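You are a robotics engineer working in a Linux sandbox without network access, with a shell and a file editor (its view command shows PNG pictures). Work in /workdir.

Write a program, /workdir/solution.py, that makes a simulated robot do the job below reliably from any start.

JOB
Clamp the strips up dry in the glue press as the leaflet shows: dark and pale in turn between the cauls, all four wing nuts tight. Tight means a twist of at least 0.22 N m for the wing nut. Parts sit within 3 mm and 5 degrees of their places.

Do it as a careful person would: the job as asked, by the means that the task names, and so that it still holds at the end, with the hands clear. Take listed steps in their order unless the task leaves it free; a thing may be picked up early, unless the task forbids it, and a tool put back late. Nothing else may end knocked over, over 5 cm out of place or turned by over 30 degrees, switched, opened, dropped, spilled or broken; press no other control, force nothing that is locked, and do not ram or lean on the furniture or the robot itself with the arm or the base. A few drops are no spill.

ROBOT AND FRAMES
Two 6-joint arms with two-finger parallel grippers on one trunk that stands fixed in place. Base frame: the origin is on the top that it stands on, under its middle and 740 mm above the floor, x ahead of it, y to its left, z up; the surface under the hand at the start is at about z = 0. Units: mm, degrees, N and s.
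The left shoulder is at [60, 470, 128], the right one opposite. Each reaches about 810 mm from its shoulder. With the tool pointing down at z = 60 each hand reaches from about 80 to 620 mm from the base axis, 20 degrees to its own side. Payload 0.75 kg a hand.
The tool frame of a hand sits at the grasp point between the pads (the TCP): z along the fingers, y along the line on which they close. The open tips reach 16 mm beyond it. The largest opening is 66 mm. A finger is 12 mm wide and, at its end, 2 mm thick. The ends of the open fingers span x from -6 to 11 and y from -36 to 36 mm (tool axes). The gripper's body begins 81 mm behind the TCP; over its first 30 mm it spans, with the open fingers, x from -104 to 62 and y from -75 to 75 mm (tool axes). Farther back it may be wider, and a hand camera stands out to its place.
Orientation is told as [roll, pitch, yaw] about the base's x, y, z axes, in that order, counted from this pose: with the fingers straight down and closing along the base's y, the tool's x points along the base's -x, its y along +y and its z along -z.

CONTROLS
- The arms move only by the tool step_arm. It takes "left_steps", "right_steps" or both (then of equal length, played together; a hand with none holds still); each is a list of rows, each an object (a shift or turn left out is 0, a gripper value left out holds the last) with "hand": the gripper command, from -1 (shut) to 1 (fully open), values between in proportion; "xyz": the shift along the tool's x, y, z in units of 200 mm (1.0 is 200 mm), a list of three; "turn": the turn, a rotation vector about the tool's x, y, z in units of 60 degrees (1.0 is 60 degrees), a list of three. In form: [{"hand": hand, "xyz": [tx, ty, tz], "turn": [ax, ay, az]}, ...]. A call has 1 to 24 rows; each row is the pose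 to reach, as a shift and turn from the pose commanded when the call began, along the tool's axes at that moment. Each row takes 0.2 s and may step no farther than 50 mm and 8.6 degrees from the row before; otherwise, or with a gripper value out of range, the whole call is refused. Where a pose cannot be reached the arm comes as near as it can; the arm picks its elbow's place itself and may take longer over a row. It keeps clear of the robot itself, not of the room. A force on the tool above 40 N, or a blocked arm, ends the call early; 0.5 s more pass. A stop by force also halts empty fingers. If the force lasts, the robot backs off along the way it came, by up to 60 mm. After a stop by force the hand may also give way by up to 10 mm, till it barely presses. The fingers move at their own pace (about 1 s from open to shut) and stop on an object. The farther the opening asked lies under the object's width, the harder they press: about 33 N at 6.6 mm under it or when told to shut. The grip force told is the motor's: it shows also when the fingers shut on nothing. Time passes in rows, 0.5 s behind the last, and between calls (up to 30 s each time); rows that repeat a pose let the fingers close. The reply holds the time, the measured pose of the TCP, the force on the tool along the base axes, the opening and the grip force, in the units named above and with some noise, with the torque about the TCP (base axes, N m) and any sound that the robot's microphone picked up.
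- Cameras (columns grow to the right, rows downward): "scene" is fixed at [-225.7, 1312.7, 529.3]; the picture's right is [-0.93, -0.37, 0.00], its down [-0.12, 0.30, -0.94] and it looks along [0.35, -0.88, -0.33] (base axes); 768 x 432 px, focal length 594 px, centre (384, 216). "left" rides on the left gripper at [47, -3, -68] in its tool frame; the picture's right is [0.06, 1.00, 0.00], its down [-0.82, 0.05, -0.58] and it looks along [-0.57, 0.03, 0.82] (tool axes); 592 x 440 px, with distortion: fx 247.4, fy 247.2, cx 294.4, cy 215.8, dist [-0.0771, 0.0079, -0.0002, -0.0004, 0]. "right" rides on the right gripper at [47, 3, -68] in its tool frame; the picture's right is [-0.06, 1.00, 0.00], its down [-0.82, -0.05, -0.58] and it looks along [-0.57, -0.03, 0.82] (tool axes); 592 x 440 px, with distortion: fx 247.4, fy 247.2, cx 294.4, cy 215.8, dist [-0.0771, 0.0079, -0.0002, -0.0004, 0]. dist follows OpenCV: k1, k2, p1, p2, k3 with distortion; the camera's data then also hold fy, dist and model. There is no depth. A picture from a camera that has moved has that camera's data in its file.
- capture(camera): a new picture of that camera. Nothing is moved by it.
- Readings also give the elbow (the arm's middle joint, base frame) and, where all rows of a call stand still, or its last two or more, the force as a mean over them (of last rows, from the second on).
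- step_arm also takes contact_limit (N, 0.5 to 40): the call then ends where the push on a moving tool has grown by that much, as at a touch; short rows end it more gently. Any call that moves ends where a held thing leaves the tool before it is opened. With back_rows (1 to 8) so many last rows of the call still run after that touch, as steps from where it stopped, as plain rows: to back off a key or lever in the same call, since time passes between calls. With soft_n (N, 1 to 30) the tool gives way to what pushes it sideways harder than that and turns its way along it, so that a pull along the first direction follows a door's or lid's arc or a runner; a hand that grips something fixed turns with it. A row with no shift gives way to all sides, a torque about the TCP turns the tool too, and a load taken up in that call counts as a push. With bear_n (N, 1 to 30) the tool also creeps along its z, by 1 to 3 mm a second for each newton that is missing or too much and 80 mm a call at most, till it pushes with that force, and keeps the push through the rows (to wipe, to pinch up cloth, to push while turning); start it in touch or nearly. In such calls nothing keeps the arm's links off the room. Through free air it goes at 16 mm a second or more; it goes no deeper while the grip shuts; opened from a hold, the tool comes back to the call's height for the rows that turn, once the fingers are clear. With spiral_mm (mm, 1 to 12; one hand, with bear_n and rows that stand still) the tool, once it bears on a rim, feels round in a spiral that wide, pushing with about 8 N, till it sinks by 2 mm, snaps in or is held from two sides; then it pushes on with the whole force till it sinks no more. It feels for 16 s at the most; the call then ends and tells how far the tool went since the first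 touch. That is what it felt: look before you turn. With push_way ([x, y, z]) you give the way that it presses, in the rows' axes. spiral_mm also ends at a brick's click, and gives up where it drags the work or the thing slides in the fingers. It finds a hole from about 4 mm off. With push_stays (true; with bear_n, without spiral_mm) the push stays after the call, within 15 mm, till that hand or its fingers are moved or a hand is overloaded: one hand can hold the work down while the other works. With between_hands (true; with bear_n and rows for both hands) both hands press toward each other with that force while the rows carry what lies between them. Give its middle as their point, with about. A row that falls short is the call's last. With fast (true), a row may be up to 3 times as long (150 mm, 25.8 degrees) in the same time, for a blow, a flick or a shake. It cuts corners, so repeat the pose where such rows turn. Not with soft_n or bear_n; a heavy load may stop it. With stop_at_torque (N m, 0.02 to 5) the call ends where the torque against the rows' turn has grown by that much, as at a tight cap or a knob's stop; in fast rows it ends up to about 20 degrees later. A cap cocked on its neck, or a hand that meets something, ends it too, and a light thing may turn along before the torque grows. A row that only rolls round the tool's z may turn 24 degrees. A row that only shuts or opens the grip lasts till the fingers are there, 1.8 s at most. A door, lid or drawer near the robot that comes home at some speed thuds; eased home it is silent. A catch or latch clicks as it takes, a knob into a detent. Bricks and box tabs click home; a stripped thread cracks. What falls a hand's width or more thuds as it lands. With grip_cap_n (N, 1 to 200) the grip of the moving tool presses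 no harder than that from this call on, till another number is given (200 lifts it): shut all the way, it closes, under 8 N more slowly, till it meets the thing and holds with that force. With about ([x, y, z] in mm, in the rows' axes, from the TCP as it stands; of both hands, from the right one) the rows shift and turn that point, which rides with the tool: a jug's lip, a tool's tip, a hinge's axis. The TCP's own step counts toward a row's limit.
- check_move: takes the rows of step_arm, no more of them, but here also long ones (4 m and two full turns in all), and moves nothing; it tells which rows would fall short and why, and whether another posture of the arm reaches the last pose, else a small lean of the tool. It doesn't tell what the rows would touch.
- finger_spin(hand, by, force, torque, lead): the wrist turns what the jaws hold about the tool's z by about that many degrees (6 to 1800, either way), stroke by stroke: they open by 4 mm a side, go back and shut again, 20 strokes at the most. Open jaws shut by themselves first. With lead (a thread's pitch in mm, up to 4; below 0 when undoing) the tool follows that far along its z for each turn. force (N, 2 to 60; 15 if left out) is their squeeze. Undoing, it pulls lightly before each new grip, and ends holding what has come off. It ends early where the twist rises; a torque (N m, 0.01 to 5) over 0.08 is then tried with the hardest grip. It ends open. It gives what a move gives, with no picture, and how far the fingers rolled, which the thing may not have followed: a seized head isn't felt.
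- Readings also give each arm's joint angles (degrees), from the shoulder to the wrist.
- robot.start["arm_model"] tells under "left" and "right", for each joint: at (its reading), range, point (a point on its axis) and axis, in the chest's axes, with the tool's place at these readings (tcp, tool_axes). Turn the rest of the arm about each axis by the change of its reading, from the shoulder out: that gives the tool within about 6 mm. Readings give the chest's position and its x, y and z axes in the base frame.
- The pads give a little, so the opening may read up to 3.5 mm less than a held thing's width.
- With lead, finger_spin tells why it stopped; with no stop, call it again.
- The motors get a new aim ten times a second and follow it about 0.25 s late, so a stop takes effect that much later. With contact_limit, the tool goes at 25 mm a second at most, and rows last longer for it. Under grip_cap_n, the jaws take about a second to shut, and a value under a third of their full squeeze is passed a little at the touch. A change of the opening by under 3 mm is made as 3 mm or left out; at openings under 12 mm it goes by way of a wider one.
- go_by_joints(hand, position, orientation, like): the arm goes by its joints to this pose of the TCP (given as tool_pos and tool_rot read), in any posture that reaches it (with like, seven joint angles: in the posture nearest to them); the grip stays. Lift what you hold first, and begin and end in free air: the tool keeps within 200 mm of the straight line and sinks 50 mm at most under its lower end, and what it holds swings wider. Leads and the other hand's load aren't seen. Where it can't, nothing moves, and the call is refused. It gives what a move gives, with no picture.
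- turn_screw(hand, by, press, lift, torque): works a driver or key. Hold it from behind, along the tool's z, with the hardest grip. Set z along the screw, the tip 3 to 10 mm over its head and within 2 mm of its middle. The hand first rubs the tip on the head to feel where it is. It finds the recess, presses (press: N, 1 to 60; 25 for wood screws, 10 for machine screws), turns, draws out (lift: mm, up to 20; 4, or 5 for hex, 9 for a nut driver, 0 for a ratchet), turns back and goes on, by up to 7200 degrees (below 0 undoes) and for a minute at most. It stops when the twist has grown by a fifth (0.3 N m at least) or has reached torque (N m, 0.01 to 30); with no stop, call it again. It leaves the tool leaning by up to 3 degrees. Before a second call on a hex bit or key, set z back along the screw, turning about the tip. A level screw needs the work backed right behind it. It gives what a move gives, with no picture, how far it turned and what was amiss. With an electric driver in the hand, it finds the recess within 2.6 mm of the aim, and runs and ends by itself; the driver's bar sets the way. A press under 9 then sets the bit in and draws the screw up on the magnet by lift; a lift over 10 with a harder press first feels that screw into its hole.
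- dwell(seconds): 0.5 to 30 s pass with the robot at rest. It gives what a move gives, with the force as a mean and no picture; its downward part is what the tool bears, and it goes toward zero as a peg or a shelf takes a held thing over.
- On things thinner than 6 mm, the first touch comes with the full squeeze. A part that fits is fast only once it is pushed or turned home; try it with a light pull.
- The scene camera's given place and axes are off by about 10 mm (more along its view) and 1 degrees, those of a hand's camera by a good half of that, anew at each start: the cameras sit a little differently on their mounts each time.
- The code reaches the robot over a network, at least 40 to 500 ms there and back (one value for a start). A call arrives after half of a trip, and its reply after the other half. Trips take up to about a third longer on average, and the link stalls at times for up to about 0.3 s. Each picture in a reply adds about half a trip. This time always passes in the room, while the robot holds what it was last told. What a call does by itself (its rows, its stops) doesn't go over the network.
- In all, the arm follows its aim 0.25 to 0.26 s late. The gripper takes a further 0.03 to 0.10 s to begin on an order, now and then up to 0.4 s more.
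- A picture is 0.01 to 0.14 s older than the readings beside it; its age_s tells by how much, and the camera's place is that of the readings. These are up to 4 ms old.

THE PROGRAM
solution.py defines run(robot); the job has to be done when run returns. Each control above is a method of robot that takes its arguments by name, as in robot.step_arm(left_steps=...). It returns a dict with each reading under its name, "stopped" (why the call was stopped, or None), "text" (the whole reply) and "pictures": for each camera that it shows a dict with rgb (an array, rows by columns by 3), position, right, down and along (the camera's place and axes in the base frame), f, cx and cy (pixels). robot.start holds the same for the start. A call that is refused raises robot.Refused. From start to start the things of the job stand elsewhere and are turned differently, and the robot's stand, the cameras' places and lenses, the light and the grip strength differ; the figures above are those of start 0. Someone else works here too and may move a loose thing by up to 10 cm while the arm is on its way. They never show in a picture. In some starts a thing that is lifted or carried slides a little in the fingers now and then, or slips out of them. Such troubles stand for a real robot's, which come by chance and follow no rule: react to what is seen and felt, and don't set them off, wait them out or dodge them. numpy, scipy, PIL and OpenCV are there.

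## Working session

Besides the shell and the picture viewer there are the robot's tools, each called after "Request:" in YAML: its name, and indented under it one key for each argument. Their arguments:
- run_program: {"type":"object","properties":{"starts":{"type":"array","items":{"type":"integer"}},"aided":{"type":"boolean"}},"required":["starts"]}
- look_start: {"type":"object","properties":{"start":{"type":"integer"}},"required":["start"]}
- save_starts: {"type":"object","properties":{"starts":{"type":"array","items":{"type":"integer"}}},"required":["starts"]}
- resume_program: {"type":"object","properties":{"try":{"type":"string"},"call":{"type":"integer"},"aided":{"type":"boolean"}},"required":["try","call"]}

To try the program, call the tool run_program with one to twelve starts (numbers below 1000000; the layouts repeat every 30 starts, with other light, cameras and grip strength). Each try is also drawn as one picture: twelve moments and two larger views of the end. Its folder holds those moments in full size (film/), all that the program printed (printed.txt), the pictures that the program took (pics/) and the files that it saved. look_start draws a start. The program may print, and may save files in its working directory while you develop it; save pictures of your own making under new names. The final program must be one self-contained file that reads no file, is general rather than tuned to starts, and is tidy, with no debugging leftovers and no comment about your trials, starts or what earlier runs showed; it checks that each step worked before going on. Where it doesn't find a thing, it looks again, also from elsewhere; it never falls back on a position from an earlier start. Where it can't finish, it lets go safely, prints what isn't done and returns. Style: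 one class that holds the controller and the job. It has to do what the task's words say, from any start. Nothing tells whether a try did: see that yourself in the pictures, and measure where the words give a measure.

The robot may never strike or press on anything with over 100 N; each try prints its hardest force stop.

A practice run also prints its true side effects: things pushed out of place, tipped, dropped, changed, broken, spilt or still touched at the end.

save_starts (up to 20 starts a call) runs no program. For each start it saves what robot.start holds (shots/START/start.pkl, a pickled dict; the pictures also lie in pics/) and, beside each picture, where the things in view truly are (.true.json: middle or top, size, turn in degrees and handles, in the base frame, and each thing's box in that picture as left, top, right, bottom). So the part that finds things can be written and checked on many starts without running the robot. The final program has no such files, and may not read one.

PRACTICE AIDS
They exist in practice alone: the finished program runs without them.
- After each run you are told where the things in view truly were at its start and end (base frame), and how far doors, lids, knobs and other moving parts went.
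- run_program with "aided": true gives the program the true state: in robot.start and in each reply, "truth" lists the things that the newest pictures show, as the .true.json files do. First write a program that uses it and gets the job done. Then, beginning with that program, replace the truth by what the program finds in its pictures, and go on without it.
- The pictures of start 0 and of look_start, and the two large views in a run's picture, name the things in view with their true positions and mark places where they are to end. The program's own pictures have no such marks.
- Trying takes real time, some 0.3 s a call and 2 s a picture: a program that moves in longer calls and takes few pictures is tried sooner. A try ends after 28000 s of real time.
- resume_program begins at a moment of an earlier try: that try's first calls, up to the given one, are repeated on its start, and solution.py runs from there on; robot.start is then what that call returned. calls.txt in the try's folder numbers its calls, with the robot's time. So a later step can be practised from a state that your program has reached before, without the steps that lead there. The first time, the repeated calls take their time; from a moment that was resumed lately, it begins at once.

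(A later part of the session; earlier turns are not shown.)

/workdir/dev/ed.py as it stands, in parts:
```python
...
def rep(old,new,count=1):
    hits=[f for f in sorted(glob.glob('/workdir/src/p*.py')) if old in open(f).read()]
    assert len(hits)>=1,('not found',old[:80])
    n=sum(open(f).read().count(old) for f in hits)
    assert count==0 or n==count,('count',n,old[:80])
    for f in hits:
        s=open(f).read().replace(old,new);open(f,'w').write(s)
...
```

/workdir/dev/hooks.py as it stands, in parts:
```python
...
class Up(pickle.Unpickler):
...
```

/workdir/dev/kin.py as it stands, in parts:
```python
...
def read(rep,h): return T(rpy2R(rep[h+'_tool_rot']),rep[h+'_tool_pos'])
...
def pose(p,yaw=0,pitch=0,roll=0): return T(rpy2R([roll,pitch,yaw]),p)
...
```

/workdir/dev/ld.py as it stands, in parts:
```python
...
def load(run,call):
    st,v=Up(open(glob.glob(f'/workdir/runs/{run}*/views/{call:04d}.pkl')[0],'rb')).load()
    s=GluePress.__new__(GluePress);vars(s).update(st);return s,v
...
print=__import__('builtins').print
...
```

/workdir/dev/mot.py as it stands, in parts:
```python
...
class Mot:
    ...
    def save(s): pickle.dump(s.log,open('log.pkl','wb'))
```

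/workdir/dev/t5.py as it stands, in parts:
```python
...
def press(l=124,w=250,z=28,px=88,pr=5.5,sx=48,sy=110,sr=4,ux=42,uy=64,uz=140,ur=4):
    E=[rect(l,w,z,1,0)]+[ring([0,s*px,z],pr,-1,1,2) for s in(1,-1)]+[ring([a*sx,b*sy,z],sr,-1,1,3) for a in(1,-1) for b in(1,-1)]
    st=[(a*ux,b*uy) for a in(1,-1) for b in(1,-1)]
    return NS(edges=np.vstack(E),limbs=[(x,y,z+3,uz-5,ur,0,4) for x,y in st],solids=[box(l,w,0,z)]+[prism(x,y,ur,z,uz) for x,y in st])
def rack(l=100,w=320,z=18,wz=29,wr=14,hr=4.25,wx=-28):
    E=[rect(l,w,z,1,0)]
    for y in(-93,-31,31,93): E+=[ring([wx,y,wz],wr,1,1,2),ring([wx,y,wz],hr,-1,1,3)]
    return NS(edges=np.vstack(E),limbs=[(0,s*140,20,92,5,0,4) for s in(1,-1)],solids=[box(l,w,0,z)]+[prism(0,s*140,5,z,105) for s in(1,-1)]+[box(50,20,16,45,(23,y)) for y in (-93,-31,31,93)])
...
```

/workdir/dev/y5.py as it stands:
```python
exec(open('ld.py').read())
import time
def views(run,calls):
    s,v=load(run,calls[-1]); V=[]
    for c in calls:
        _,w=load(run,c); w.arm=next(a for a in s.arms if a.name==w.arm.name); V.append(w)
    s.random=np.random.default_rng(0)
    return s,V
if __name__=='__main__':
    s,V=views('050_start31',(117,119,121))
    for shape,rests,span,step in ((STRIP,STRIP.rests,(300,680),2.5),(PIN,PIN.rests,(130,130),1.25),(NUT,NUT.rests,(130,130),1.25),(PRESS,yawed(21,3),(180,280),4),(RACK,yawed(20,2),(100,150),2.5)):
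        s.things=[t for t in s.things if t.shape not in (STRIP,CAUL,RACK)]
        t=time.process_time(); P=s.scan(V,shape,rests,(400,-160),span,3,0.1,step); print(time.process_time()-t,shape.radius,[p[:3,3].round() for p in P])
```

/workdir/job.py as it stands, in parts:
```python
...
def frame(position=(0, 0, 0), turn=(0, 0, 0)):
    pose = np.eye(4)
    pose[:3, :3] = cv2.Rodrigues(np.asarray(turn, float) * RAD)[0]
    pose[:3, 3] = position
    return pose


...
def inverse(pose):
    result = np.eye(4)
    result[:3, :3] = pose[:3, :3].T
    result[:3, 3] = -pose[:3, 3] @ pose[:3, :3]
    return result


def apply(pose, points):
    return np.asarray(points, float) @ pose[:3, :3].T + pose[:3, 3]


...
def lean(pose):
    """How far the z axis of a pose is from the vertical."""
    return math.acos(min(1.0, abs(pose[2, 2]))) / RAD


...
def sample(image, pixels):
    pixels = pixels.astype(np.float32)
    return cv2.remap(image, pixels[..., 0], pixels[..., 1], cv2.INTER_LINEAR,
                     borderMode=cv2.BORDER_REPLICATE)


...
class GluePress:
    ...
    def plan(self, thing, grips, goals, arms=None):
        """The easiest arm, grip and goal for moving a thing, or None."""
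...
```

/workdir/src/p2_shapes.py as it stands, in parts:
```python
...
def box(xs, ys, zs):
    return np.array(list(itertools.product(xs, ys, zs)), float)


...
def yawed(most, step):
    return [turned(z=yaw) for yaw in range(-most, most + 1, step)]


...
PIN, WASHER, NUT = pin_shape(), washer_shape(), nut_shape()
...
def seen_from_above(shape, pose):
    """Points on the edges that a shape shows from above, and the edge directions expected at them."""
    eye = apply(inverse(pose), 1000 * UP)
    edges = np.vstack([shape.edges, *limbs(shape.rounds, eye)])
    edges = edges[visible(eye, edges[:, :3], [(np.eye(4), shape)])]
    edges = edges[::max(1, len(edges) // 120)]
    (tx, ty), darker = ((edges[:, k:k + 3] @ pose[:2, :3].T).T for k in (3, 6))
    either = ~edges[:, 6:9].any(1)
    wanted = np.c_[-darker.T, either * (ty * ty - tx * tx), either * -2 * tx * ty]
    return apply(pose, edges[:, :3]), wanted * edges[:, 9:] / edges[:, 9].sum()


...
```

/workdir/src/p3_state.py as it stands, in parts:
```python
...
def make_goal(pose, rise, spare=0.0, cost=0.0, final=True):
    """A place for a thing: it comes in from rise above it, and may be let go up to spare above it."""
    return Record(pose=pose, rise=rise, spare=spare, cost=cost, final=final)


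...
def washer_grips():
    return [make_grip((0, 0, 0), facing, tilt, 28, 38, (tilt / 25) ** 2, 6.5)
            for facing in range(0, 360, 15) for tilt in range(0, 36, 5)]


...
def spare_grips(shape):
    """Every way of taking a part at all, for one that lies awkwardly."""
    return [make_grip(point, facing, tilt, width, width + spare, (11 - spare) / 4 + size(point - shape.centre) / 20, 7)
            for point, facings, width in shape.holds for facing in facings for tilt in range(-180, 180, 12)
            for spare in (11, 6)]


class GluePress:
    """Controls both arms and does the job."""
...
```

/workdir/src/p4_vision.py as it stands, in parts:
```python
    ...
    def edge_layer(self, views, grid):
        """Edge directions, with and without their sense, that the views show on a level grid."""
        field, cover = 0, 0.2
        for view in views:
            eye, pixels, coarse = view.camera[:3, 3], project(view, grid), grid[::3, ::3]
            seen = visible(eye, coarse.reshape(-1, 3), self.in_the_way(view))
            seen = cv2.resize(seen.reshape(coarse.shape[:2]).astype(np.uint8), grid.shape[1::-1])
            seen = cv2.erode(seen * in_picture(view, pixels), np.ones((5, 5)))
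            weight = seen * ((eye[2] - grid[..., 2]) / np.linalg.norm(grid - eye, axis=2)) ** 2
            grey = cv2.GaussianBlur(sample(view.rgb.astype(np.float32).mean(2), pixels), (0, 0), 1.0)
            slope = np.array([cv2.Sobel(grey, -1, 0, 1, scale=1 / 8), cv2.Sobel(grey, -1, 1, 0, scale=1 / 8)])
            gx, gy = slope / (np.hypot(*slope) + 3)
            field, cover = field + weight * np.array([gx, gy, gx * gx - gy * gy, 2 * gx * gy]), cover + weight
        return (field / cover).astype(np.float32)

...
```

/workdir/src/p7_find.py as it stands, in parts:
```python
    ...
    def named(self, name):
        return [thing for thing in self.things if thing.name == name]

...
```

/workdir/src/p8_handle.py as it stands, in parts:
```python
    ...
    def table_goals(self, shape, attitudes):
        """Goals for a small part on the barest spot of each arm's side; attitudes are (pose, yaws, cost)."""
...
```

```bash
cd /workdir/dev; cat sheet.py; python3 sheet.py 050_start31 3 0.9 117 119 121; cp ../v/m.png ../v/a.png; python3 sheet.py 050_start34 3 0.9 145 147 149; cp ../v/m.png ../v/b.png; python3 -c "
from PIL import Image
a=Image.open('../v/a.png');b=Image.open('../v/b.png')
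m=Image.new('RGB',(a.width,a.height+b.height));m.paste(a,(0,0));m.paste(b,(0,a.height));m.save('../v/m.png');print(m.size)"; cat ld.py
```

```text
import sys,cv2,glob,numpy as np
# sheet.py run cols scale n1 n2 ...   (n: call number, or a-b)
run,cols,k=sys.argv[1],int(sys.argv[2]),float(sys.argv[3]);F=sorted(glob.glob(f'/workdir/runs/{run}*/ov/*.jpg'));S=[]
for a in sys.argv[4:]:
    lo,hi=(a.split('-')*2)[:2];S+=[f for f in F if int(lo)<=int(f[-8:-4])<=int(hi)]
I=[]
for f in S:
    im=cv2.resize(cv2.imread(f),None,fx=k/2,fy=k/2,interpolation=cv2.INTER_AREA);cv2.putText(im,f[-8:-4],(5,20),0,.6,(0,255,255),2);I.append(im)
while len(I)%cols:I.append(0*I[0])
cv2.imwrite('/workdir/v/m.png',np.vstack([np.hstack(I[i:i+cols]) for i in range(0,len(I),cols)]))
(1599, 792)
import sys,os,glob
src=''.join(open(f).read() for f in sorted(glob.glob('/workdir/src/p*.py')))
DEV={}
exec(src); exec(open('/workdir/dev/hooks.py').read())
def load(run,call):
    st,v=Up(open(glob.glob(f'/workdir/runs/{run}*/views/{call:04d}.pkl')[0],'rb')).load()
    s=GluePress.__new__(GluePress);vars(s).update(st);return s,v
def loadstate(run,stage):
    st=Up(open(glob.glob(f'/workdir/runs/{run}*/state_{stage:02d}_*.pkl')[0],'rb')).load()
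    s=GluePress.__new__(GluePress);vars(s).update(st);return s
print=__import__('builtins').print
def draw(s,v,thing,pose,k=4,pad=25,box=None):
    m=s.marks(v,thing,pose,np.zeros(3));off,st=s.probe(m,3);sh=st*np.exp(-.5*(off/.7)**2);f=sh.sum(1);q=f/(f+.15)*st.max(1)
    x0,y0=np.maximum(m.pixels.min(0)-pad,0).astype(int);x1,y1=(m.pixels.max(0)+pad).astype(int)
    if box: x0,y0,x1,y1=box
    im=cv2.resize(np.ascontiguousarray(v.rgb[y0:y1,x0:x1,::-1]),None,fx=k,fy=k,interpolation=cv2.INTER_CUBIC)
    for u,a in zip((m.pixels-(x0,y0)+.5)*k-.5,q): cv2.circle(im,(int(u[0]*16),int(u[1]*16)),24,(0,int(255*min(1,2*a)),int(255*min(1,2-2*a))),-1,cv2.LINE_AA,4)
    return im
def show(ims,cols=99):
    h=max(i.shape[0] for i in ims);w=max(i.shape[1] for i in ims);cols=min(cols,len(ims))
    I=[np.pad(i,((0,h-i.shape[0]),(0,w-i.shape[1]),(0,0))) for i in ims]
    while len(I)%cols:I.append(0*I[0])
    cv2.imwrite('/workdir/v/m.png',np.vstack([np.hstack(I[i:i+cols]) for i in range(0,len(I),cols)]))
```

View /workdir/v/m.png

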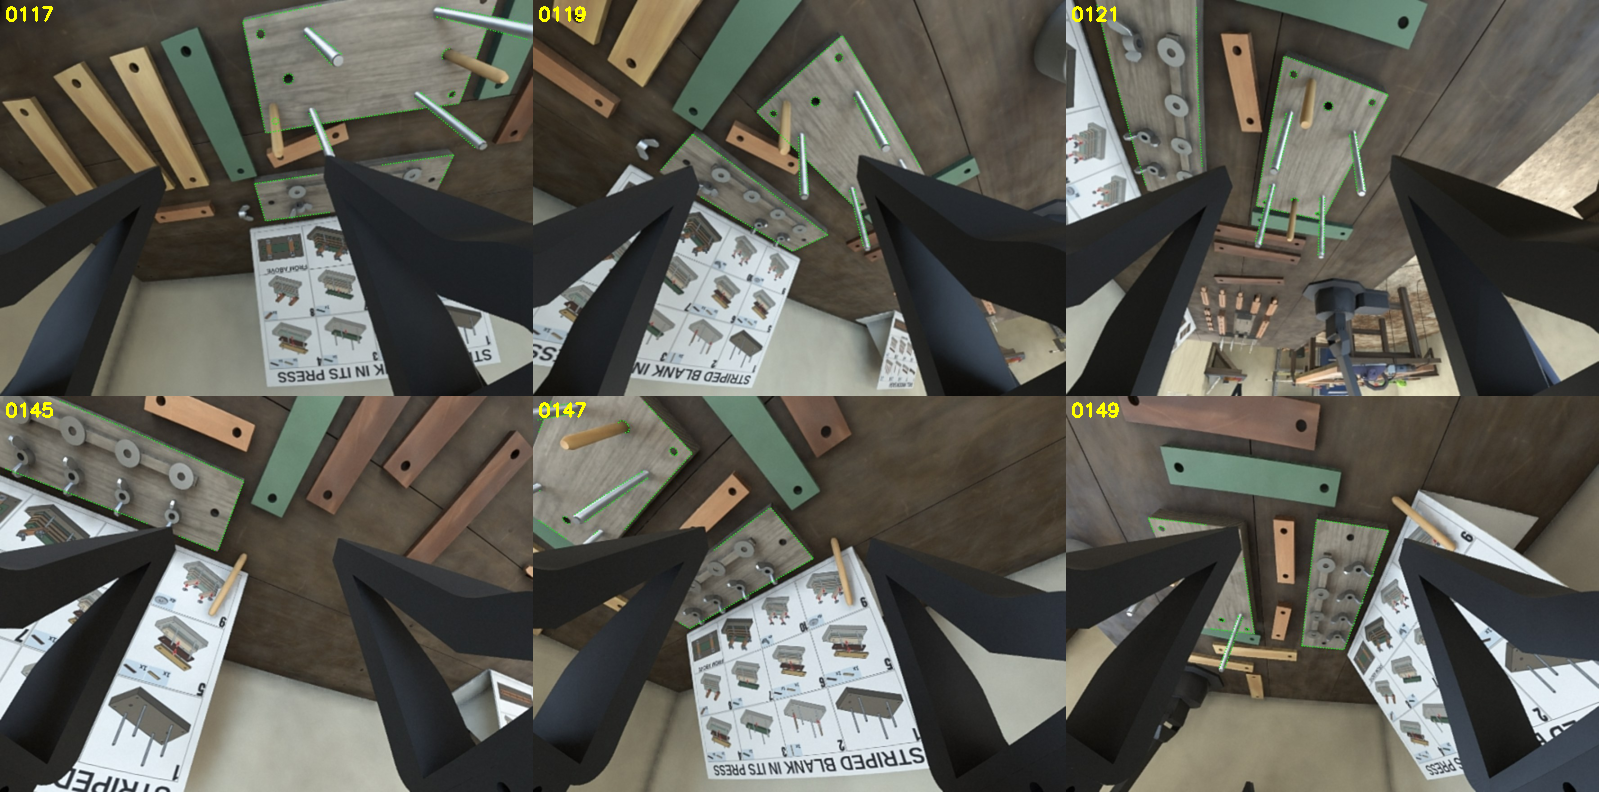

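```bash
cd /workdir/dev; cat ed.py; cat > e1.py <<'EOF'
exec(open('ed.py').read())
rep('''    """Points on the edges that a shape shows from above, and the edge directions expected at them."""
''','''    """Points of a shape as seen from above, and what is expected of the layers of a view at them."""
''')
rep('''    wanted = np.c_[-darker.T, either * (ty * ty - tx * tx), either * -2 * tx * ty]
    return apply(pose, edges[:, :3]), wanted * edges[:, 9:] / edges[:, 9].sum()
''','''    wanted = np.c_[-darker.T, either * (ty * ty - tx * tx), either * -2 * tx * ty, 0 * tx]
    points, wanted = edges[:, :3], wanted * edges[:, 9:] / edges[:, 9].sum()
    if shape is PIN:
        # Any straight edge looks much like a pin, so its colour has to single it out.
        core = box([0], [0], range(-48, 49, 4))
        points, wanted = np.vstack([points, core]), np.vstack([0.4 * wanted, [np.eye(5)[4] / len(core)] * len(core)])
    return apply(pose, points), wanted
''')
rep('''        """Edge directions, with and without their sense, that the views show on a level grid."""
''','''        """What the views show on a level grid: edge directions with and without their sense, and streaks of wood."""
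''')
rep('''            grey = cv2.GaussianBlur(sample(view.rgb.astype(np.float32).mean(2), pixels), (0, 0), 1.0)
''','''            rgb = cv2.GaussianBlur(sample(view.rgb.astype(np.float32), pixels), (0, 0), 1.0)
            grey, warmth = rgb.mean(2), rgb[..., 0] - rgb[..., 2]
            streak = np.clip(cv2.morphologyEx(warmth, cv2.MORPH_TOPHAT, np.ones((13, 13))) / 40 - 0.2, 0, 1)
''')
rep('''            field, cover = field + weight * np.array([gx, gy, gx * gx - gy * gy, 2 * gx * gy]), cover + weight
''','''            field, cover = field + weight * np.array([gx, gy, gx * gx - gy * gy, 2 * gx * gy, streak]), cover + weight
''')
EOF
python3 e1.py; python3 y6.py
```

```text
import glob
def rep(old,new,count=1):
    hits=[f for f in sorted(glob.glob('/workdir/src/p*.py')) if old in open(f).read()]
    assert len(hits)>=1,('not found',old[:80])
    n=sum(open(f).read().count(old) for f in hits)
    assert count==0 or n==count,('count',n,old[:80])
    for f in hits:
        s=open(f).read().replace(old,new);open(f,'w').write(s)
def func(name,new):
    """replace a whole def (method or function) by new text"""
    import re
    for f in sorted(glob.glob('/workdir/src/p*.py')):
        s=open(f).read();m=re.search(r'^( *)(@staticmethod\n *)?def '+name+r'\(',s,re.M)
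        if m:
            ind=len(m.group(1));L=s[m.start():].split('\n');k=2 if m.group(2) else 1
            while k<len(L) and (not L[k].strip() or len(L[k])-len(L[k].lstrip())>ind):k+=1
            tail='\n'.join(L[k:]);new=new.strip('\n')
            open(f,'w').write(s[:m.start()]+(new+('\n\n' if ind and (tail.startswith(' ') or not tail) else '\n\n\n') if new else '')+tail);return
    raise KeyError(name)
    guide pin 0.69 n147 [ 316.02 -162.02   79.23] lean 0
    None 0.44 n175 [ 381.22 -121.67   18.01] lean 89
    None 0.47 n128 [ 396.01 -106.54   14.74] lean 90
    guide pin 0.49 n69 [369.88 -92.4   43.74] lean 43
    guide pin 0.69 n147 [ 316.03 -162.01   79.17] lean 0
FOUND guide pin [ 316.03 -162.01   79.17] 0.42260780455922653
cpu 33.336505946
plan 0.10191940355589282 20.126383459443566 True 0.42260780456008895 0.7986231129999979
    guide pin 0.54 n161 [519.85 186.73  50.44] lean 17
    guide pin 0.58 n77 [541.18 177.74  67.8 ] lean 11
    guide pin 0.46 n139 [509.53 188.33  51.72] lean 6
    guide pin 0.48 n179 [372.44  87.59  19.95] lean 85
    guide pin 0.49 n165 [354.88  86.83  18.68] lean 88
    guide pin 0.78 n167 [532.53 178.92  42.22] lean 37
    guide pin 0.59 n159 [524.48 183.08  46.17] lean 24
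    guide pin 0.67 n163 [541.19 176.25  52.35] lean 38
    guide pin 0.48 n106 [501.48 176.68  78.18] lean 24
    guide pin 0.48 n63 [530.07 140.76  72.68] lean 37
    guide pin 0.78 n169 [532.8  178.8   42.02] lean 38
FOUND guide pin [532.8  178.8   42.02] 38.072867720645284
cpu 32.64916268300001
plan 1.405889809056644 4.3243117684520485 False 27.214953655598556 1.9998709689999998
```

```bash
cd /workdir/dev; cat hooks.py; cat build.py; ls ../runs/050_start43/ | head -50; grep -v "identify\|settle" ../runs/050_start43/log.txt | tail -30
```

```text
# ---------------------------------------------------------------- dev hooks
import os, pickle, time, traceback, builtins
def print(*a, **k):
    t = ' '.join(str(x) for x in a)
    with open('log.txt', 'a') as f: f.write(t + '\n')
    if DEV.get('v') == '1' or t.startswith(('end', 'Tr', 'Not', 'found', 'Done', '>>')) or '!!' in t: builtins.print(t[:DEV.get('v') and 2000 or 260])
np.set_printoptions(precision=2, suppress=True, linewidth=200)
SHAPES = {k: v for k, v in globals().items() if isinstance(v, Record) and hasattr(v, 'cloud')}
class Pk(pickle.Pickler):
    def persistent_id(self, o):
        if isinstance(o, Record):
            for k, v in SHAPES.items():
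                if o is v: return k
class Up(pickle.Unpickler):
    def persistent_load(self, k): return SHAPES[k]
    def find_class(self, m, n): return Record if n == 'Record' else super().find_class(m, n)
import sys, types
_m = types.ModuleType('devrec'); _m.Record = Record; sys.modules['devrec'] = _m; Record.__module__ = 'devrec'
class Counted:
    def __init__(s, robot, n=0): s.r, s.n, s.start, s.Refused, s.pics, s.truth = robot, n, robot.start, robot.Refused, 0, None
    def __getattr__(s, name):
        f = getattr(s.r, name)
        def g(**kw):
            r = f(**kw); s.n += 1
            if name == 'capture': s.pics += 1
            if r.get('truth'): s.truth = r['truth']
            first = r.get('text', '').split('\nt:')[0]
            if r.get('stopped') or any(w in r.get('text', '') for w in ('short', 'out of reach', 'sound', 'heard', 'click', 'thud', 'crack')): print(f'   [{s.n}]', '--' if 'torque grew' in str(r.get('stopped')) and 'crack' not in r['text'] else '!!', str(r.get("stopped"))[:110], '|', [l[:110] for l in r['text'].split('\n') if any(w in l for w in ('short', 'sound', 'heard', 'click', 'thud', 'crack'))])
            return r
        return g
STAGES = ('persist',)
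class Dev(GluePress):
    stage = 0; skip = 0; depth = 0; ov = None
    def log(s, *a): print(f'   [{s.robot.n}]', *a)
    def recover(s):
        with open(f'state_{s.stage - 1:02d}_{s.robot.n}.pkl', 'wb') as fh: Pk(fh).dump(s.state())
        s.log('recover'); return super().recover()
    def flush(s):
        if s.ov is not None: cv2.imwrite(s.ov[1], s.ov[2], [cv2.IMWRITE_JPEG_QUALITY, 88])
        s.ov = None
    def snap(s, arm):
        v = super().snap(arm); v.n = s.robot.n; s.flush(); os.makedirs('ov', exist_ok=True); os.makedirs('views', exist_ok=True)
        s.ov = (v, f'ov/{v.n:04d}.jpg', cv2.resize(v.rgb[:, :, ::-1], None, fx=2, fy=2, interpolation=cv2.INTER_CUBIC))
        if s.rack and DEV.get('views', '1') == '1':
            with open(f'views/{v.n:04d}.pkl', 'wb') as f: Pk(f).dump((s.state(), v))
        return v
    def state(s): return {k: v for k, v in vars(s).items() if k not in ('robot', 'ov', 'depth', 'skip', 'stage', 'last_fit', 'trials', 'tq', 'fuse')}
    def measure(s, view, thing, *a, **k):
        s.trials = []; r = super().measure(view, thing, *a, **k); f = r or max(s.trials, key=lambda f: f.match); ms = '/'.join(f'{t.match:.2f}' + '*' * (t is f and len(s.trials) > 1) for t in s.trials); s.trials = []
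        if s.ov is not None and s.ov[0] is view and f is not None:
            m = s.marks(view, thing, s.where(thing) if r else f.pose, np.zeros(3))
            for u in (m.pixels + .5) * 2 - .5: cv2.circle(s.ov[2], (int(u[0] * 16), int(u[1] * 16)), 14, (0, 255, 0) if r else (0, 0, 255), -1, cv2.LINE_AA, 4)
            if s.rack and (thing not in (s.press, s.rack) or size(f.twist[:3]) > 1.5 and r or f.count > 60 and not r):
                s.log(f'see {getattr(thing, "name", "fingers")}{" held" if thing.holder else ""}: {"ok" if r else "NO"} {ms} n{f.count} twist', f.twist)
        return r
    def trial(s, *a, **k):
        f = super().trial(*a, **k); s.trials.append(f); return f
    def settle(s, arm, tool, tol, *a, **k):
        n = s.robot.n; s.trace = [s.tool(arm)[:3, 3] - tool[:3, 3]]; s.tgt = tool; r = super().settle(arm, tool, tol, *a, **k)
        s.log(f'settle {s.robot.n - n} -> {r:.2f} (tol {tol})', *[np.round(t, 1) for t in s.trace]); s.trace = None; return r
    def follow(s, arm, legs, *a, **k):
        q0 = arm.q; t0 = arm.trim.copy(); super().follow(arm, legs, *a, **k)
        if getattr(s, 'trace', None): s.trace.append(s.tool(arm)[:3, 3] - s.tgt[:3, 3])
        with open('moves.txt', 'a') as f: f.write(' '.join('%.3f' % x for x in np.r_[s.robot.n, arm.side, a[0], k.get('free', a[2] if len(a) > 2 else True), q0, legs[-1][-1], arm.q, arm.command, arm.way, s.tool(arm)[:3, 3] - s.tool(arm, legs[-1][-1])[:3, 3]]) + '\n')
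    def plan(s, thing, *a, **k):
        t = time.process_time(); p = super().plan(thing, *a, **k)
        if p and not getattr(s, 'quiet', 0):
            d = lambda M: f'at {M[:3,3].round()} lean {lean(M):.0f} q6 {s.solve(p.arm, M)[0][5]:.0f} str {s.solve(p.arm, M)[1]:.0f}'
            s.log(f'plan {thing.name}: {p.arm.name} cost {p.cost:.1f} gap {p.gap:.1f} fall {p.fall} open {p.opening} | {d(thing.pose @ p.grip)} -> {d(p.goal.pose @ p.grip)} ({time.process_time() - t:.1f}s)')
        elif not getattr(s, 'quiet', 0): s.log(f'plan {thing.name}: none ({time.process_time() - t:.1f}s)')
        return p
    def set_fingers(s, arm, w):
        super().set_fingers(arm, w)
        if w == 0 and s.depth_quiet(): s.log(f'grip {arm.width} force {arm.reply[arm.name + "_grasp_force"]}')
    def make_room(s, *a):
        s.quiet = 1
        try: return super().make_room(*a)
        finally: s.quiet = 0
    def slide(s, plan):
        p = plan.thing.pose; super().slide(plan); print('>> slid', s.robot.n, plan.thing.name, 'asked', plan.goal.pose[:3, 3] - p[:3, 3], 'got', plan.thing.pose[:3, 3] - p[:3, 3], 'open', plan.opening)
    fuse = None; dropped = ()
    def pick(s, plan):
        s.fuse = None; super().pick(plan)
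        lo, hi = map(int, DEV.get('dropat', '2-22').split('-')); rng = np.random.default_rng(abs(int(s.press.pose[1, 3] * 1000)) + s.robot.n + int(DEV.get('seed', 0)))
        if 'drop' in DEV and s.stage not in s.dropped and lo <= s.stage <= hi and rng.random() < float(DEV['drop']):
            s.dropped += (s.stage,); s.fuse = rng.uniform(*map(float, DEV.get('way', '50-220').split('-')))
    def send(s, arm, c, *a, **k):
        if s.fuse is not None and s.held(arm):
            P = np.array([joint_frames(arm.side, q)[-1][:3, 3] for q in [arm.command, *c]]); way = np.linalg.norm(np.diff(P, axis=0), axis=1).cumsum()
            if way[-1] > s.fuse and len(c) > 3:
                i = min(int(np.searchsorted(way, s.fuse)), len(c) - 2); s.fuse = None; t = s.held(arm)
                if i: super().send(arm, c[:i], *a, **k)
                print('>> DROP', s.robot.n, t.name, 'at', s.where(t)[:3, 3].round(), 'from', t.plan.origin[:3, 3].round())
                super().send(arm, c[i:i + 2], min(OPEN, arm.width + 14)); super().send(arm, [arm.command] * 3); super().send(arm, [arm.command], 0)
                return True
            s.fuse -= way[-1]
        r = super().send(arm, c, *a, **k)
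        if 'bear_n' in k: s.log('bear', arm.reply['text'][:300].replace('\n', ' '))
        return r
    def depth_quiet(s): return True
    def rel(s, t): return (inverse(s.press.pose) @ s.where(t))[:3, 3]
    def poke(s, thing, entry, enough):
        r = super().poke(thing, entry, enough); s.log('poke', r, 'off', s.where(thing)[:3, 3] - entry[:3, 3], 'lean %.1f' % lean(s.where(thing))); return r
    def check_seat(s, view, thing, spread):
        super().check_seat(view, thing, spread); s.log('seated', thing.name, s.rel(thing), 'lean %.1f' % lean(thing.pose))
    tq = []
    def reach_nut(s, nut, *a):
        super().reach_nut(nut, *a); s.log('nut', s.rel(nut), 'head %.0f lean %.1f q6 %.0f' % (heading(nut.pose[:, 0]), lean(nut.pose), nut.arm.q[5]), nut.arm.name); s.tq = []
    def end_stroke(s, nut, went):
        s.log('stroke went %.0f' % went, 'w', nut.arm.width, 'drag %.2f' % np.median(nut.drags or [0]), s.tq); super().end_stroke(nut, went)
    def creep(s, nut):
        r = super().creep(nut); s.final = {**getattr(s, 'final', {}), nut.stud: round(s.tq[-1] - np.median(nut.drags), 2) if s.tq else None}; return r
    def tighten(s):
        super().tighten(); print('>> twists', [float(x or 0) for x in s.final.values()], 'z', [float(round(s.rel(n)[2], 1)) for n in s.named('wing nut')])
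    def roll(s, arm, *a, **k):
        r = super().roll(arm, *a, **k); s.tq = s.tq + [r]; return r
    def identify(s, views, thing, *a):
        n, f = super().identify(views, thing, *a)
        if s.rack and len(s.things) > 12 and f.match > (0.35 if n else 0.6): s.log('identify', n, '%.2f n%d' % (f.match, f.count), f.pose[:3, 3], 'lean %.0f roll %.0f' % (lean(f.pose), f.pose[2, 0] / RAD), s.colour(f.views, thing, f.pose))
        return n, f
    def find_again(s, thing):
        s.log('find_again', thing.name, thing.pose[:3, 3]); p = thing.pose; super().find_again(thing)
        if thing.name != 'wing nut' or thing.plan: print('found', thing.name, s.robot.n, 'moved', thing.pose[:3, 3] - p[:3, 3], 'lean %.0f' % lean(thing.pose), 'placed', thing.placed)
def staged(name):
    def f(s, *a, **k):
        if s.depth: return getattr(GluePress, name)(s, *a, **k)
        s.stage += 1
        if s.stage <= s.skip: return
        if s.stage > int(DEV.get('last', 999)): raise KeyboardInterrupt
        print(f'== stage {s.stage} {name} {[getattr(x, '__name__', x) for x in a if not isinstance(x, Record)]} call {s.robot.n} wall {time.time() - s.t0:.0f} cpu {time.process_time():.0f}'); s.depth = 1
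        try: r = getattr(GluePress, name)(s, *a, **k)
        finally: s.depth = 0
        with open(f'state_{s.stage:02d}_{s.robot.n}.pkl', 'wb') as fh: Pk(fh).dump(s.state())
        if s.stage == 1:
            for a in s.arms: print(a.name, 'wall', a.wall, 'offset', a.offset, 'mount', a.mount.pose[:3, 3] - a.told_mount[:3, 3], 'base', a.base.pose[:3, 3] - a.shoulder[:3, 3])
            print('leaflet', [(inverse(s.rack.pose) @ t.pose)[:3, 3] for t in s.named('leaflet')] or '!! none')
            print([(t.name, *t.pose[:2, 3].round().tolist(), round(heading(t.pose[:, 0]))) for t in s.things[:12]])
        return r
    return f
for _n in STAGES:
    if hasattr(GluePress, _n): setattr(Dev, _n, staged(_n))
def run(robot):
    if 'resume' in DEV:
        job = Dev.__new__(Dev); vars(job).update(Up(open(DEV['resume'], 'rb')).load())
        _, st, n = os.path.basename(DEV['resume'])[:-4].split('_'); job.robot = Counted(robot, int(n)); job.skip = int(st)
    else: job = Dev(Counted(robot))
    job.t0 = time.time()
    try:
        for t in job.things: vars(t).setdefault('lost', False); vars(t).setdefault('plan', None)
        for a in job.arms: vars(a).setdefault('adrift', False); vars(a).setdefault('tried', [])
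        for a in job.arms if 'resume' in DEV and 'left_tool_pos' in robot.start else ():
            q = job.read_joints(a, job.read_tool(robot.start, a.name))
            if np.abs(q - a.q).max() > 1:
                print('>> resync', a.name, a.q, q); job.note_joints(a, q); a.command, a.adrift, a.at_work = q, True, True
                if DEV.get('home'): robot.go_by_joints(hand=a.name, position=[320, a.side * 300, 300], orientation=[0, 0, 0]); r = robot.dwell(seconds=0.5); job.note_joints(a, job.read_joints(a, job.read_tool(r, a.name))); a.command = job.read_joints(a, hand_pose((320, a.side * 300, 300)))
        if DEV.get('nonuts'): job.things = [t for t in job.things if t.name != 'wing nut']
        if 'skip' in DEV: job.skip = int(DEV['skip'])
        if DEV.get('recover'): job.recover()
        if 'exp' in DEV: exec(open(DEV['exp']).read(), dict(globals(), job=job, s=job))
        else: job.work()
    except KeyboardInterrupt: pass
    except Exception: print(traceback.format_exc()[-1500:]); print('>>', traceback.format_exc()[-200:])
    job.flush(); print(f'end: stage {job.stage} call {job.robot.n} pics {job.robot.pics} wall {time.time() - job.t0:.0f} cpu {time.process_time():.0f}')
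import glob,sys
src=''.join(open(f).read() for f in sorted(glob.glob('/workdir/src/p*.py')))
open('/workdir/job.py','w').write(src)
if len(sys.argv)>1 and sys.argv[1]=='final': open('/workdir/solution.py','w').write(src)
elif len(sys.argv)>1: open('/workdir/solution.py','w').write(src+'\n\nDEV=%r\n'%dict(a.split('=') for a in sys.argv[2:])+open('/workdir/dev/hooks.py').read())
calls.txt
film
film.png
log.txt
moves.txt
ov
pics
printed.txt
solution.py
state_01_69.pkl
state_02_96.pkl
state_03_121.pkl
state_03_136.pkl
state_04_170.pkl
state_05_202.pkl
state_05_218.pkl
state_06_261.pkl
state_07_294.pkl
state_07_309.pkl
state_08_342.pkl
state_08_358.pkl
state_09_400.pkl
state_10_425.pkl
state_10_443.pkl
state_11_476.pkl
state_11_492.pkl
state_12_527.pkl
state_12_551.pkl
state_13_599.pkl
state_14_609.pkl
state_14_627.pkl
state_15_675.pkl
state_15_691.pkl
state_16_730.pkl
state_16_732.pkl
state_16_734.pkl
state_16_736.pkl
state_16_738.pkl
views
   [720] see washer held: ok 0.83*/0.83/0.82 n78 twist [ 0.01 -0.01 -0.12 -0.11  0.09  0.01]
   [726] see washer held: ok 0.79*/0.79/0.79 n77 twist [ 0.02  0.02 -0.06 -0.04  0.01  0.  ]
   [726] poke True off [ 0.55 -0.22 -3.61] lean 0.1
   [730] see washer: ok 0.78 n62 twist [-0.55  0.31  0.21 -0.   -0.4   0.01]
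   [730] seated washer [ 41.51  64.27 129.69] lean 0.3
== stage 17 persist ['set_washer', (-42, -64)] call 730 wall 1217 cpu 544
   [730] plan washer: none (1.0s)
   [730] plan washer: none (0.7s)
Trying again, as there is no way to take a washer.
   [730] recover
   [732] plan washer: none (1.0s)
   [732] plan washer: none (0.6s)
Trying again, as there is no way to take a washer.
   [732] recover
   [734] plan washer: none (1.0s)
   [734] plan washer: none (0.6s)
Trying again, as there is no way to take a washer.
   [734] recover
   [736] plan washer: none (0.9s)
   [736] plan washer: none (0.6s)
Trying again, as there is no way to take a washer.
   [736] recover
   [738] plan washer: none (0.9s)
   [738] plan washer: none (0.6s)
Trying again, as there is no way to take a washer.
   [738] recover
   [740] plan washer: none (0.9s)
   [740] plan washer: none (0.6s)
Not done, as there is no way to take a washer: washers, wing nuts, tightening.
end: stage 17 call 744 pics 202 wall 1238 cpu 555
```

```bash
cd /workdir/dev; cat > y7.py <<'EOF'
exec(open('ld.py').read())
import time
st=Up(open('/workdir/runs/050_start43/state_16_730.pkl','rb')).load(); s=GluePress.__new__(GluePress); vars(s).update(st)
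for a in s.arms: a.tried=[]
seat=frame((-42,-64,129.5)); goals=[make_goal(s.press.pose@seat@sp,35) for sp in yawed(180,15)]
for t in s.named('washer'):
    if not t.placed:
        print(t.pose[:3,3],lean(t.pose),(inverse(s.press.pose)@t.pose)[:3,3],(inverse(s.rack.pose)@t.pose)[:3,3])
        for nm,a in (('usual',(washer_grips(),goals)),('spare',(spare_grips(WASHER),s.table_goals(WASHER,[(t.pose,range(0,360,30),0)])))):
            t0=time.process_time();p=s.plan(t,*a); print(nm,p and (p.cost,p.gap,p.arm.name,lean(t.pose@p.grip),p.opening),time.process_time()-t0)
for t in s.things: print(t.name,t.pose[:3,3].round(),t.placed,t.lost)
EOF
python3 y7.py; ls ../runs/050_start43/ov | tail -30 | tr '\n' ' '; grep -n "DROP\|found" ../runs/050_start43/log.txt
```

```text
[442.53 -10.75  27.7 ] 45.59996041396 [196.68  90.82  27.82] [-8.4  90.8  27.44]
usual None 0.780581594
spare (np.float64(1.711352910539479), np.float64(3.7441272320187693), 'right', 21.604070853310578, 39) 2.136476417
[327.95 -54.53   1.87] 0.544393650361821 [82.39 46.36  1.85] [-122.67   46.24    1.58]
usual (np.float64(4.452719869195862), np.float64(4.768492374298205), 'right', 29.572062524705828, 38) 2.6814851969999998
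spare (np.float64(3.7307466669826868), np.float64(2.56568730499356), 'right', 23.67525972147102, 39) 5.533042222999999
press [ 245. -100.    0.] False False
rack [ 450. -102.    0.] False False
green caul [ 247. -100.   34.] True False
pale strip [ 247. -101.   55.] True False
pale strip [ 247. -101.   95.] True False
pale strip [ 246. -100.   75.] True False
green caul [ 247. -101.  106.] True False
dark strip [ 247. -102.   65.] True False
dark strip [ 247. -101.   45.] True False
dark strip [247. -99.  85.] True False
cross batten [246. -36. 120.] True False
cross batten [ 245. -164.  120.] True False
leaflet [ 536. -138.   -1.] False False
guide pin [247. -13.  58.] True False
guide pin [ 245. -189.   58.] True False
washer [443. -11.  28.] False False
washer [204. -36. 130.] True False
washer [328. -55.   2.] False False
washer [288. -37. 130.] True False
wing nut [473.  -9.  19.] False False
wing nut [472. -73.  28.] False False
wing nut [ 472. -133.   18.] False False
wing nut [ 472. -195.   19.] False False
0634.jpg 0637.jpg 0639.jpg 0641.jpg 0643.jpg 0645.jpg 0647.jpg 0649.jpg 0652.jpg 0654.jpg 0663.jpg 0665.jpg 0668.jpg 0671.jpg 0675.jpg 0678.jpg 0680.jpg 0687.jpg 0696.jpg 0698.jpg 0700.jpg 0702.jpg 0704.jpg 0707.jpg 0709.jpg 0715.jpg 0717.jpg 0720.jpg 0726.jpg 0730.jpg 52:>> DROP 133 green caul at [ 265. -286.   81.] from [ 266. -288.    6.]
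57:found green caul 145 moved [  -0.08    1.21 -124.29] lean 2 placed False
103:>> DROP 215 pale strip at [ 312. -301.   85.] from [ 281. -358.    5.]
111:found pale strip 227 moved [-11.1  -39.92 -99.9 ] lean 6 placed False
158:>> DROP 306 pale strip at [ 392. -309.  112.] from [ 364. -466.    5.]
168:found pale strip 318 moved [  16.16  -60.95 -121.22] lean 11 placed False
195:>> DROP 355 dark strip at [432. 306.  71.] from [430. 312.   5.]
201:found dark strip 367 moved [-12.95  53.05 -85.37] lean 2 placed False
248:>> DROP 440 green caul at [ 265. -286.  104.] from [ 265. -285.    6.]
255:found green caul 452 moved [  -0.17   -0.86 -154.8 ] lean 2 placed False
282:>> DROP 489 cross batten at [334.  12. 113.] from [334.  12.   8.]
287:found cross batten 501 moved [  -0.77    0.26 -166.83] lean 2 placed False
316:>> DROP 548 cross batten at [ 347. -149.  113.] from [ 345. -150.    8.]
321:found cross batten 560 moved [  -1.74    3.7  -169.13] lean 0 placed False
364:>> DROP 624 washer at [424.  -9. 121.] from [423.  -9.  28.]
372:found washer 649 moved [  40.56    6.16 -107.11] lean 46 placed False
396:>> DROP 688 washer at [328. -55. 158.] from [ 422. -132.   28.]
405:found washer 704 moved [  13.75   -8.03 -169.84] lean 1 placed False
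```

```bash
cd /workdir/dev; python3 build.py dev resume=/workdir/runs/050_start34/state_02_140.pkl recover=1 last=3; ls ../runs/050_start34/*.pkl ../runs/050_start31/*.pkl
```

```text
../runs/050_start31/state_01_67.pkl
../runs/050_start31/state_02_112.pkl
../runs/050_start31/state_02_213.pkl
../runs/050_start31/state_02_313.pkl
../runs/050_start31/state_02_418.pkl
../runs/050_start31/state_02_518.pkl
../runs/050_start31/state_02_98.pkl
../runs/050_start34/state_01_65.pkl
../runs/050_start34/state_01_82.pkl
../runs/050_start34/state_02_124.pkl
../runs/050_start34/state_02_140.pkl
../runs/050_start34/state_02_249.pkl
../runs/050_start34/state_02_348.pkl
../runs/050_start34/state_02_461.pkl
../runs/050_start34/state_02_566.pkl
```

Request:
resume_program:
  try: "050_start34"
  call: 140

```text
start 34: the program ran to its end; ended at 516 s after 82 calls; force stops 0; side effects: none; picture: runs/051_start34/film.png
truly, at the start (base frame, mm): green caul middle [321.0, 190.0, 6.0], turned 0.0 degrees; dark strip middle [288.0, 253.0, 5.0], turned -1.0 degrees; pale strip middle [294.0, -244.0, 5.0], turned 1.0 degrees; dark strip middle [217.0, 328.0, 5.0], turned -7.0 degrees; pale strip middle [174.0, -326.0, 5.0], turned -8.0 degrees; dark strip middle [312.0, 431.0, 5.0], turned -2.0 degrees; pale strip middle [274.0, -484.0, 5.0], turned 89.0 degrees; green caul middle [205.0, -158.0, 6.0], turned -10.0 degrees; cross batten middle [364.0, 82.0, 8.0], turned -87.0 degrees; cross batten middle [358.0, -99.0, 8.0], turned -97.0 degrees; guide pin middle [455.0, 130.0, 54.0], turned -89.0 degrees; guide pin middle [458.0, -149.0, 54.0], turned -89.0 degrees; wide washer middle [427.0, 83.0, 28.0], turned -89.0 degrees; wide washer middle [428.0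, 21.0, 28.0], turned -89.0 degrees; wide washer middle [429.0, -41.0, 28.0], turned -89.0 degrees; wide washer middle [429.0, -103.0, 28.0], turned -89.0 degrees
truly, at the end (base frame, mm): green caul middle [321.0, 190.0, 6.0], turned 0.0 degrees; dark strip middle [288.0, 253.0, 5.0], turned -1.0 degrees; pale strip middle [294.0, -244.0, 5.0], turned 1.0 degrees; dark strip middle [217.0, 328.0, 5.0], turned -7.0 degrees; pale strip middle [174.0, -326.0, 5.0], turned -8.0 degrees; dark strip middle [312.0, 431.0, 5.0], turned -2.0 degrees; pale strip middle [274.0, -484.0, 5.0], turned 89.0 degrees; green caul middle [205.0, -158.0, 6.0], turned -10.0 degrees; cross batten middle [364.0, 82.0, 8.0], turned -87.0 degrees; cross batten middle [358.0, -99.0, 8.0], turned -97.0 degrees; guide pin middle [243.0, -88.0, 57.0], turned 147.0 degrees; guide pin middle [243.0, 88.0, 57.0], turned -90.0 degrees; wide washer middle [427.0, 83.0, 28.0], turned -89.0 degrees; wide washer middle [428.0, 21.0, 28.0], turned -89.0 degrees; wide washer middle [429.0, -41.0, 28.0], turned -89.0 degrees; wide washer middle [429.0, -103.0, 28.0], turned -89.0 degrees
found guide pin 151 moved [ 118.61    1.26 -219.04] lean 40 placed False
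found guide pin 179 moved [ -9.54   2.25 -35.65] lean 90 placed False
end: stage 4 call 222 pics 26 wall 151 cpu 78
```

```bash
cd /workdir/dev; grep -v "identify\|settle" ../runs/051_start34/log.txt | tail -50 | cut -c1-200; python3 build.py dev resume=/workdir/runs/050_start31/state_02_112.pkl recover=1 last=3
```

```text
   [140] recover
   [143] find_again guide pin [414.37 178.69 260.43]
found guide pin 151 moved [ 118.61    1.26 -219.04] lean 40 placed False
== stage 3 persist ['set_pin', (0, -88)] call 151 wall 48 cpu 34
   [151] plan guide pin: none (0.1s)
   [151] plan guide pin: left cost 1.7 gap 6.4 fall 0 open 21 | at [513. 185.  30.] lean 20 q6 32 str 477 -> at [360. 345.  30.] lean 20 q6 22 str 270 (1.7s)
   [154] see guide pin: ok 0.85 n150 twist [-0.04  0.48  0.39  1.07  0.2   0.05]
   [156] see guide pin: ok 0.83 n170 twist [-0.08  0.14 -0.03 -0.1  -0.3   0.02]
   [159] grip 8.5 force 32.7
   [161] see guide pin held: ok 0.74*/0.73/0.73 n173 twist [-0.25  0.83  0.15 -0.35 -0.2   0.17]
   [163] see guide pin held: ok 0.65*/0.70/0.69 n174 twist [-0.16  0.13 -0.15  0.06  0.02  0.32]
   [169] see guide pin: NO 0.25 n142 twist [-0.02  0.11 -1.18  2.06  2.4  -0.  ]
   [169] find_again guide pin [380.   340.    41.09]
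found guide pin 179 moved [ -9.54   2.25 -35.65] lean 90 placed False
   [179] plan guide pin: left cost 7.8 gap 4.8 fall 0.0 open 26 | at [411. 333.  15.] lean 35 q6 12 str 489 -> at [243. -80.  99.] lean 55 q6 -87 str 436 (0.1s)
   [182] see guide pin: ok 0.78 n130 twist [-0.04  0.06 -0.14  0.04  0.18 -0.02]
   [184] see guide pin: ok 0.79 n148 twist [-0.16  0.01  0.06  0.04  0.18  0.  ]
   [188] grip 8.5 force 33.3
   [190] see guide pin held: ok 0.62*/0.62/0.63 n123 twist [ 0.02 -0.22  0.03  0.01  0.12  0.16]
   [193] see guide pin held: ok 0.67*/0.68/0.68 n123 twist [ 0.04  0.17  0.03  0.35 -0.11  0.03]
   [195] see guide pin held: ok 0.65*/0.66/0.67 n124 twist [ 0.02  0.11  0.02  0.16 -0.04 -0.1 ]
   [204] see guide pin held: ok 0.65*/0.67/0.66 n127 twist [ 0.04  0.08  0.01  0.12 -0.05 -0.16]
   [206] see guide pin held: ok 0.67*/0.66/0.67 n127 twist [ 0.01  0.11  0.03  0.13 -0.01 -0.03]
   [206] poke False off [ 0.52 -2.42  0.17] lean 0.9
   [209] see guide pin held: ok 0.65*/0.67/0.68 n126 twist [ 0.05  0.04  0.02  0.03 -0.03 -0.2 ]
   [211] see guide pin held: ok 0.65*/0.67/0.68 n126 twist [ 0.03  0.05  0.01  0.03 -0.02 -0.15]
   [215] see guide pin held: ok 0.65*/0.66/0.64 n127 twist [ 0.03  0.06  0.03  0.14 -0.02 -0.14]
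   [217] see guide pin held: ok 0.62*/0.65/0.65 n125 twist [ 0.04  0.03  0.02  0.13 -0.01 -0.13]
   [217] poke True off [-0.29  0.29 -7.74] lean 0.4
   [222] see guide pin: ok 0.80 n45 twist [ 0.29 -0.01 -0.03  0.06 -0.03  0.04]
   [222] see guide pin: ok 0.77 n41 twist [ 0.35 -0.28 -0.02  0.21  0.14  0.01]
   [222] see guide pin: ok 0.81 n45 twist [ 0.06 -0.   -0.32  0.12 -0.03  0.01]
   [222] seated guide pin [  0.35 -88.22  57.19] lean 0.1
end: stage 4 call 222 pics 26 wall 151 cpu 78
```

Request:
resume_program:
  try: "050_start31"
  call: 112

```text
start 31: the program ran to its end; ended at 380 s after 40 calls; force stops 0; side effects: none; picture: runs/052_start31/film.png
truly, at the start (base frame, mm): green caul middle [256.0, 131.0, 6.0], turned 3.0 degrees; dark strip middle [341.0, 204.0, 5.0], turned 1.0 degrees; pale strip middle [338.0, -310.0, 5.0], turned 0.0 degrees; dark strip middle [334.0, 282.0, 5.0], turned 0.0 degrees; pale strip middle [336.0, -382.0, 5.0], turned 6.0 degrees; dark strip middle [341.0, 460.0, 5.0], turned 16.0 degrees; pale strip middle [349.0, -506.0, 5.0], turned -9.0 degrees; green caul middle [335.0, -235.0, 6.0], turned 5.0 degrees; cross batten middle [394.0, -121.0, 8.0], turned 106.0 degrees; cross batten middle [501.0, -361.0, 8.0], turned 90.0 degrees; guide pin middle [498.0, 90.0, 54.0], turned -90.0 degrees; guide pin middle [498.0, -190.0, 54.0], turned -90.0 degrees; wide washer middle [470.0, 43.0, 28.0], turned -90.0 degrees; wide washer middle [470.0, -19.0, 28.0], turned -90.0 degrees; wide washer middle [470.0, -81.0, 28.0], turned -90.0 degrees; wide washer middle [470.0, -143.0, 28.0], turned -90.0 degrees
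truly, at the end (base frame, mm): green caul middle [256.0, 131.0, 6.0], turned 3.0 degrees; dark strip middle [341.0, 204.0, 5.0], turned 1.0 degrees; pale strip middle [338.0, -310.0, 5.0], turned 0.0 degrees; dark strip middle [334.0, 282.0, 5.0], turned 0.0 degrees; pale strip middle [336.0, -382.0, 5.0], turned 6.0 degrees; dark strip middle [341.0, 460.0, 5.0], turned 16.0 degrees; pale strip middle [349.0, -506.0, 5.0], turned -9.0 degrees; green caul middle [335.0, -235.0, 6.0], turned 5.0 degrees; cross batten middle [394.0, -121.0, 8.0], turned 106.0 degrees; cross batten middle [501.0, -361.0, 8.0], turned 90.0 degrees; guide pin middle [293.0, 38.0, 57.0], turned -120.0 degrees; guide pin middle [293.0, -138.0, 57.0], turned -151.0 degrees; wide washer middle [470.0, 43.0, 28.0], turned -90.0 degrees; wide washer middle [470.0, -19.0, 28.0], turned -90.0 degrees; wide washer middle [470.0, -81.0, 28.0], turned -90.0 degrees; wide washer middle [470.0, -143.0, 28.0], turned -90.0 degrees
found guide pin 126 moved [ 24.4    5.01 -72.2 ] lean 0 placed False
end: stage 4 call 152 pics 13 wall 76 cpu 39
```

```bash
cd /workdir/dev; python3 build.py dev resume=/workdir/runs/050_start43/state_16_730.pkl last=18
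```

```text
(no output)
```

Request:
resume_program:
  try: "050_start43"
  call: 730

```text
start 43: the program ran to its end; ended at 1945 s after 164 calls; force stops 0; side effects: none; picture: runs/053_start43/film.png
truly, at the start (base frame, mm): green caul middle [169.0, 89.0, 6.0], turned 0.0 degrees; dark strip middle [244.0, 158.0, 5.0], turned 2.0 degrees; pale strip middle [280.0, -357.0, 5.0], turned 4.0 degrees; dark strip middle [182.0, 267.0, 5.0], turned 8.0 degrees; pale strip middle [363.0, -464.0, 5.0], turned 10.0 degrees; dark strip middle [424.0, 313.0, 5.0], turned -174.0 degrees; pale strip middle [263.0, -576.0, 5.0], turned 162.0 degrees; green caul middle [264.0, -287.0, 6.0], turned -2.0 degrees; cross batten middle [331.0, 12.0, 8.0], turned -86.0 degrees; cross batten middle [338.0, -146.0, 8.0], turned -109.0 degrees; guide pin middle [448.0, 40.0, 54.0], turned -90.0 degrees; guide pin middle [448.0, -240.0, 54.0], turned -90.0 degrees; wide washer middle [420.0, -7.0, 28.0], turned -90.0 degrees; wide washer middle [420.0, -69.0, 28.0], turned -90.0 degrees; wide washer middle [420.0, -131.0, 28.0], turned -90.0 degrees; wide washer middle [420.0, -193.0, 28.0], turned -90.0 degrees
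truly, at the end (base frame, mm): green caul middle [244.0, -100.0, 34.0], turned 90.0 degrees; dark strip middle [244.0, -100.0, 45.0], turned -90.0 degrees; pale strip middle [244.0, -100.0, 55.0], turned -90.0 degrees; dark strip middle [245.0, -101.0, 65.0], turned -90.0 degrees; pale strip middle [244.0, -99.0, 75.0], turned 90.0 degrees; dark strip middle [245.0, -99.0, 85.0], turned -90.0 degrees; pale strip middle [245.0, -101.0, 95.0], turned -90.0 degrees; green caul middle [245.0, -101.0, 106.0], turned -90.0 degrees; cross batten middle [242.0, -35.0, 120.0], turned 0.0 degrees; cross batten middle [243.0, -164.0, 120.0], turned 0.0 degrees; guide pin middle [244.0, -12.0, 57.0], turned -124.0 degrees; guide pin middle [244.0, -188.0, 57.0], turned -101.0 degrees; wide washer middle [284.0, -164.0, 129.0], turned -158.0 degrees; wide washer middle [202.0, -36.0, 130.0], turned -153.0 degrees; wide washer middle [201.0, -164.0, 130.0], turned 22.0 degrees; wide washer middle [284.0, -36.0, 129.0], turned -153.0 degrees
found washer 783 moved [ 4.37 -1.34 -5.67] lean 33 placed False
Trying again, as the washer is not where it was.
found washer 797 moved [-2.52 -0.12  0.69] lean 34 placed False
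found washer 807 moved [ 0.07 -0.05 -0.52] lean 33 placed False
Trying again, as the washer is not where it was.
found washer 821 moved [-1.92  0.9   0.37] lean 33 placed False
found washer 831 moved [ 0.16 -0.03 -0.23] lean 33 placed False
found washer 841 moved [-0.02  0.04  0.05] lean 33 placed False
Trying again, as the fingers missed the washer.
found washer 867 moved [ 2.01 14.55 -2.98] lean 1 placed False
end: stage 19 call 894 pics 51 wall 177 cpu 50
```

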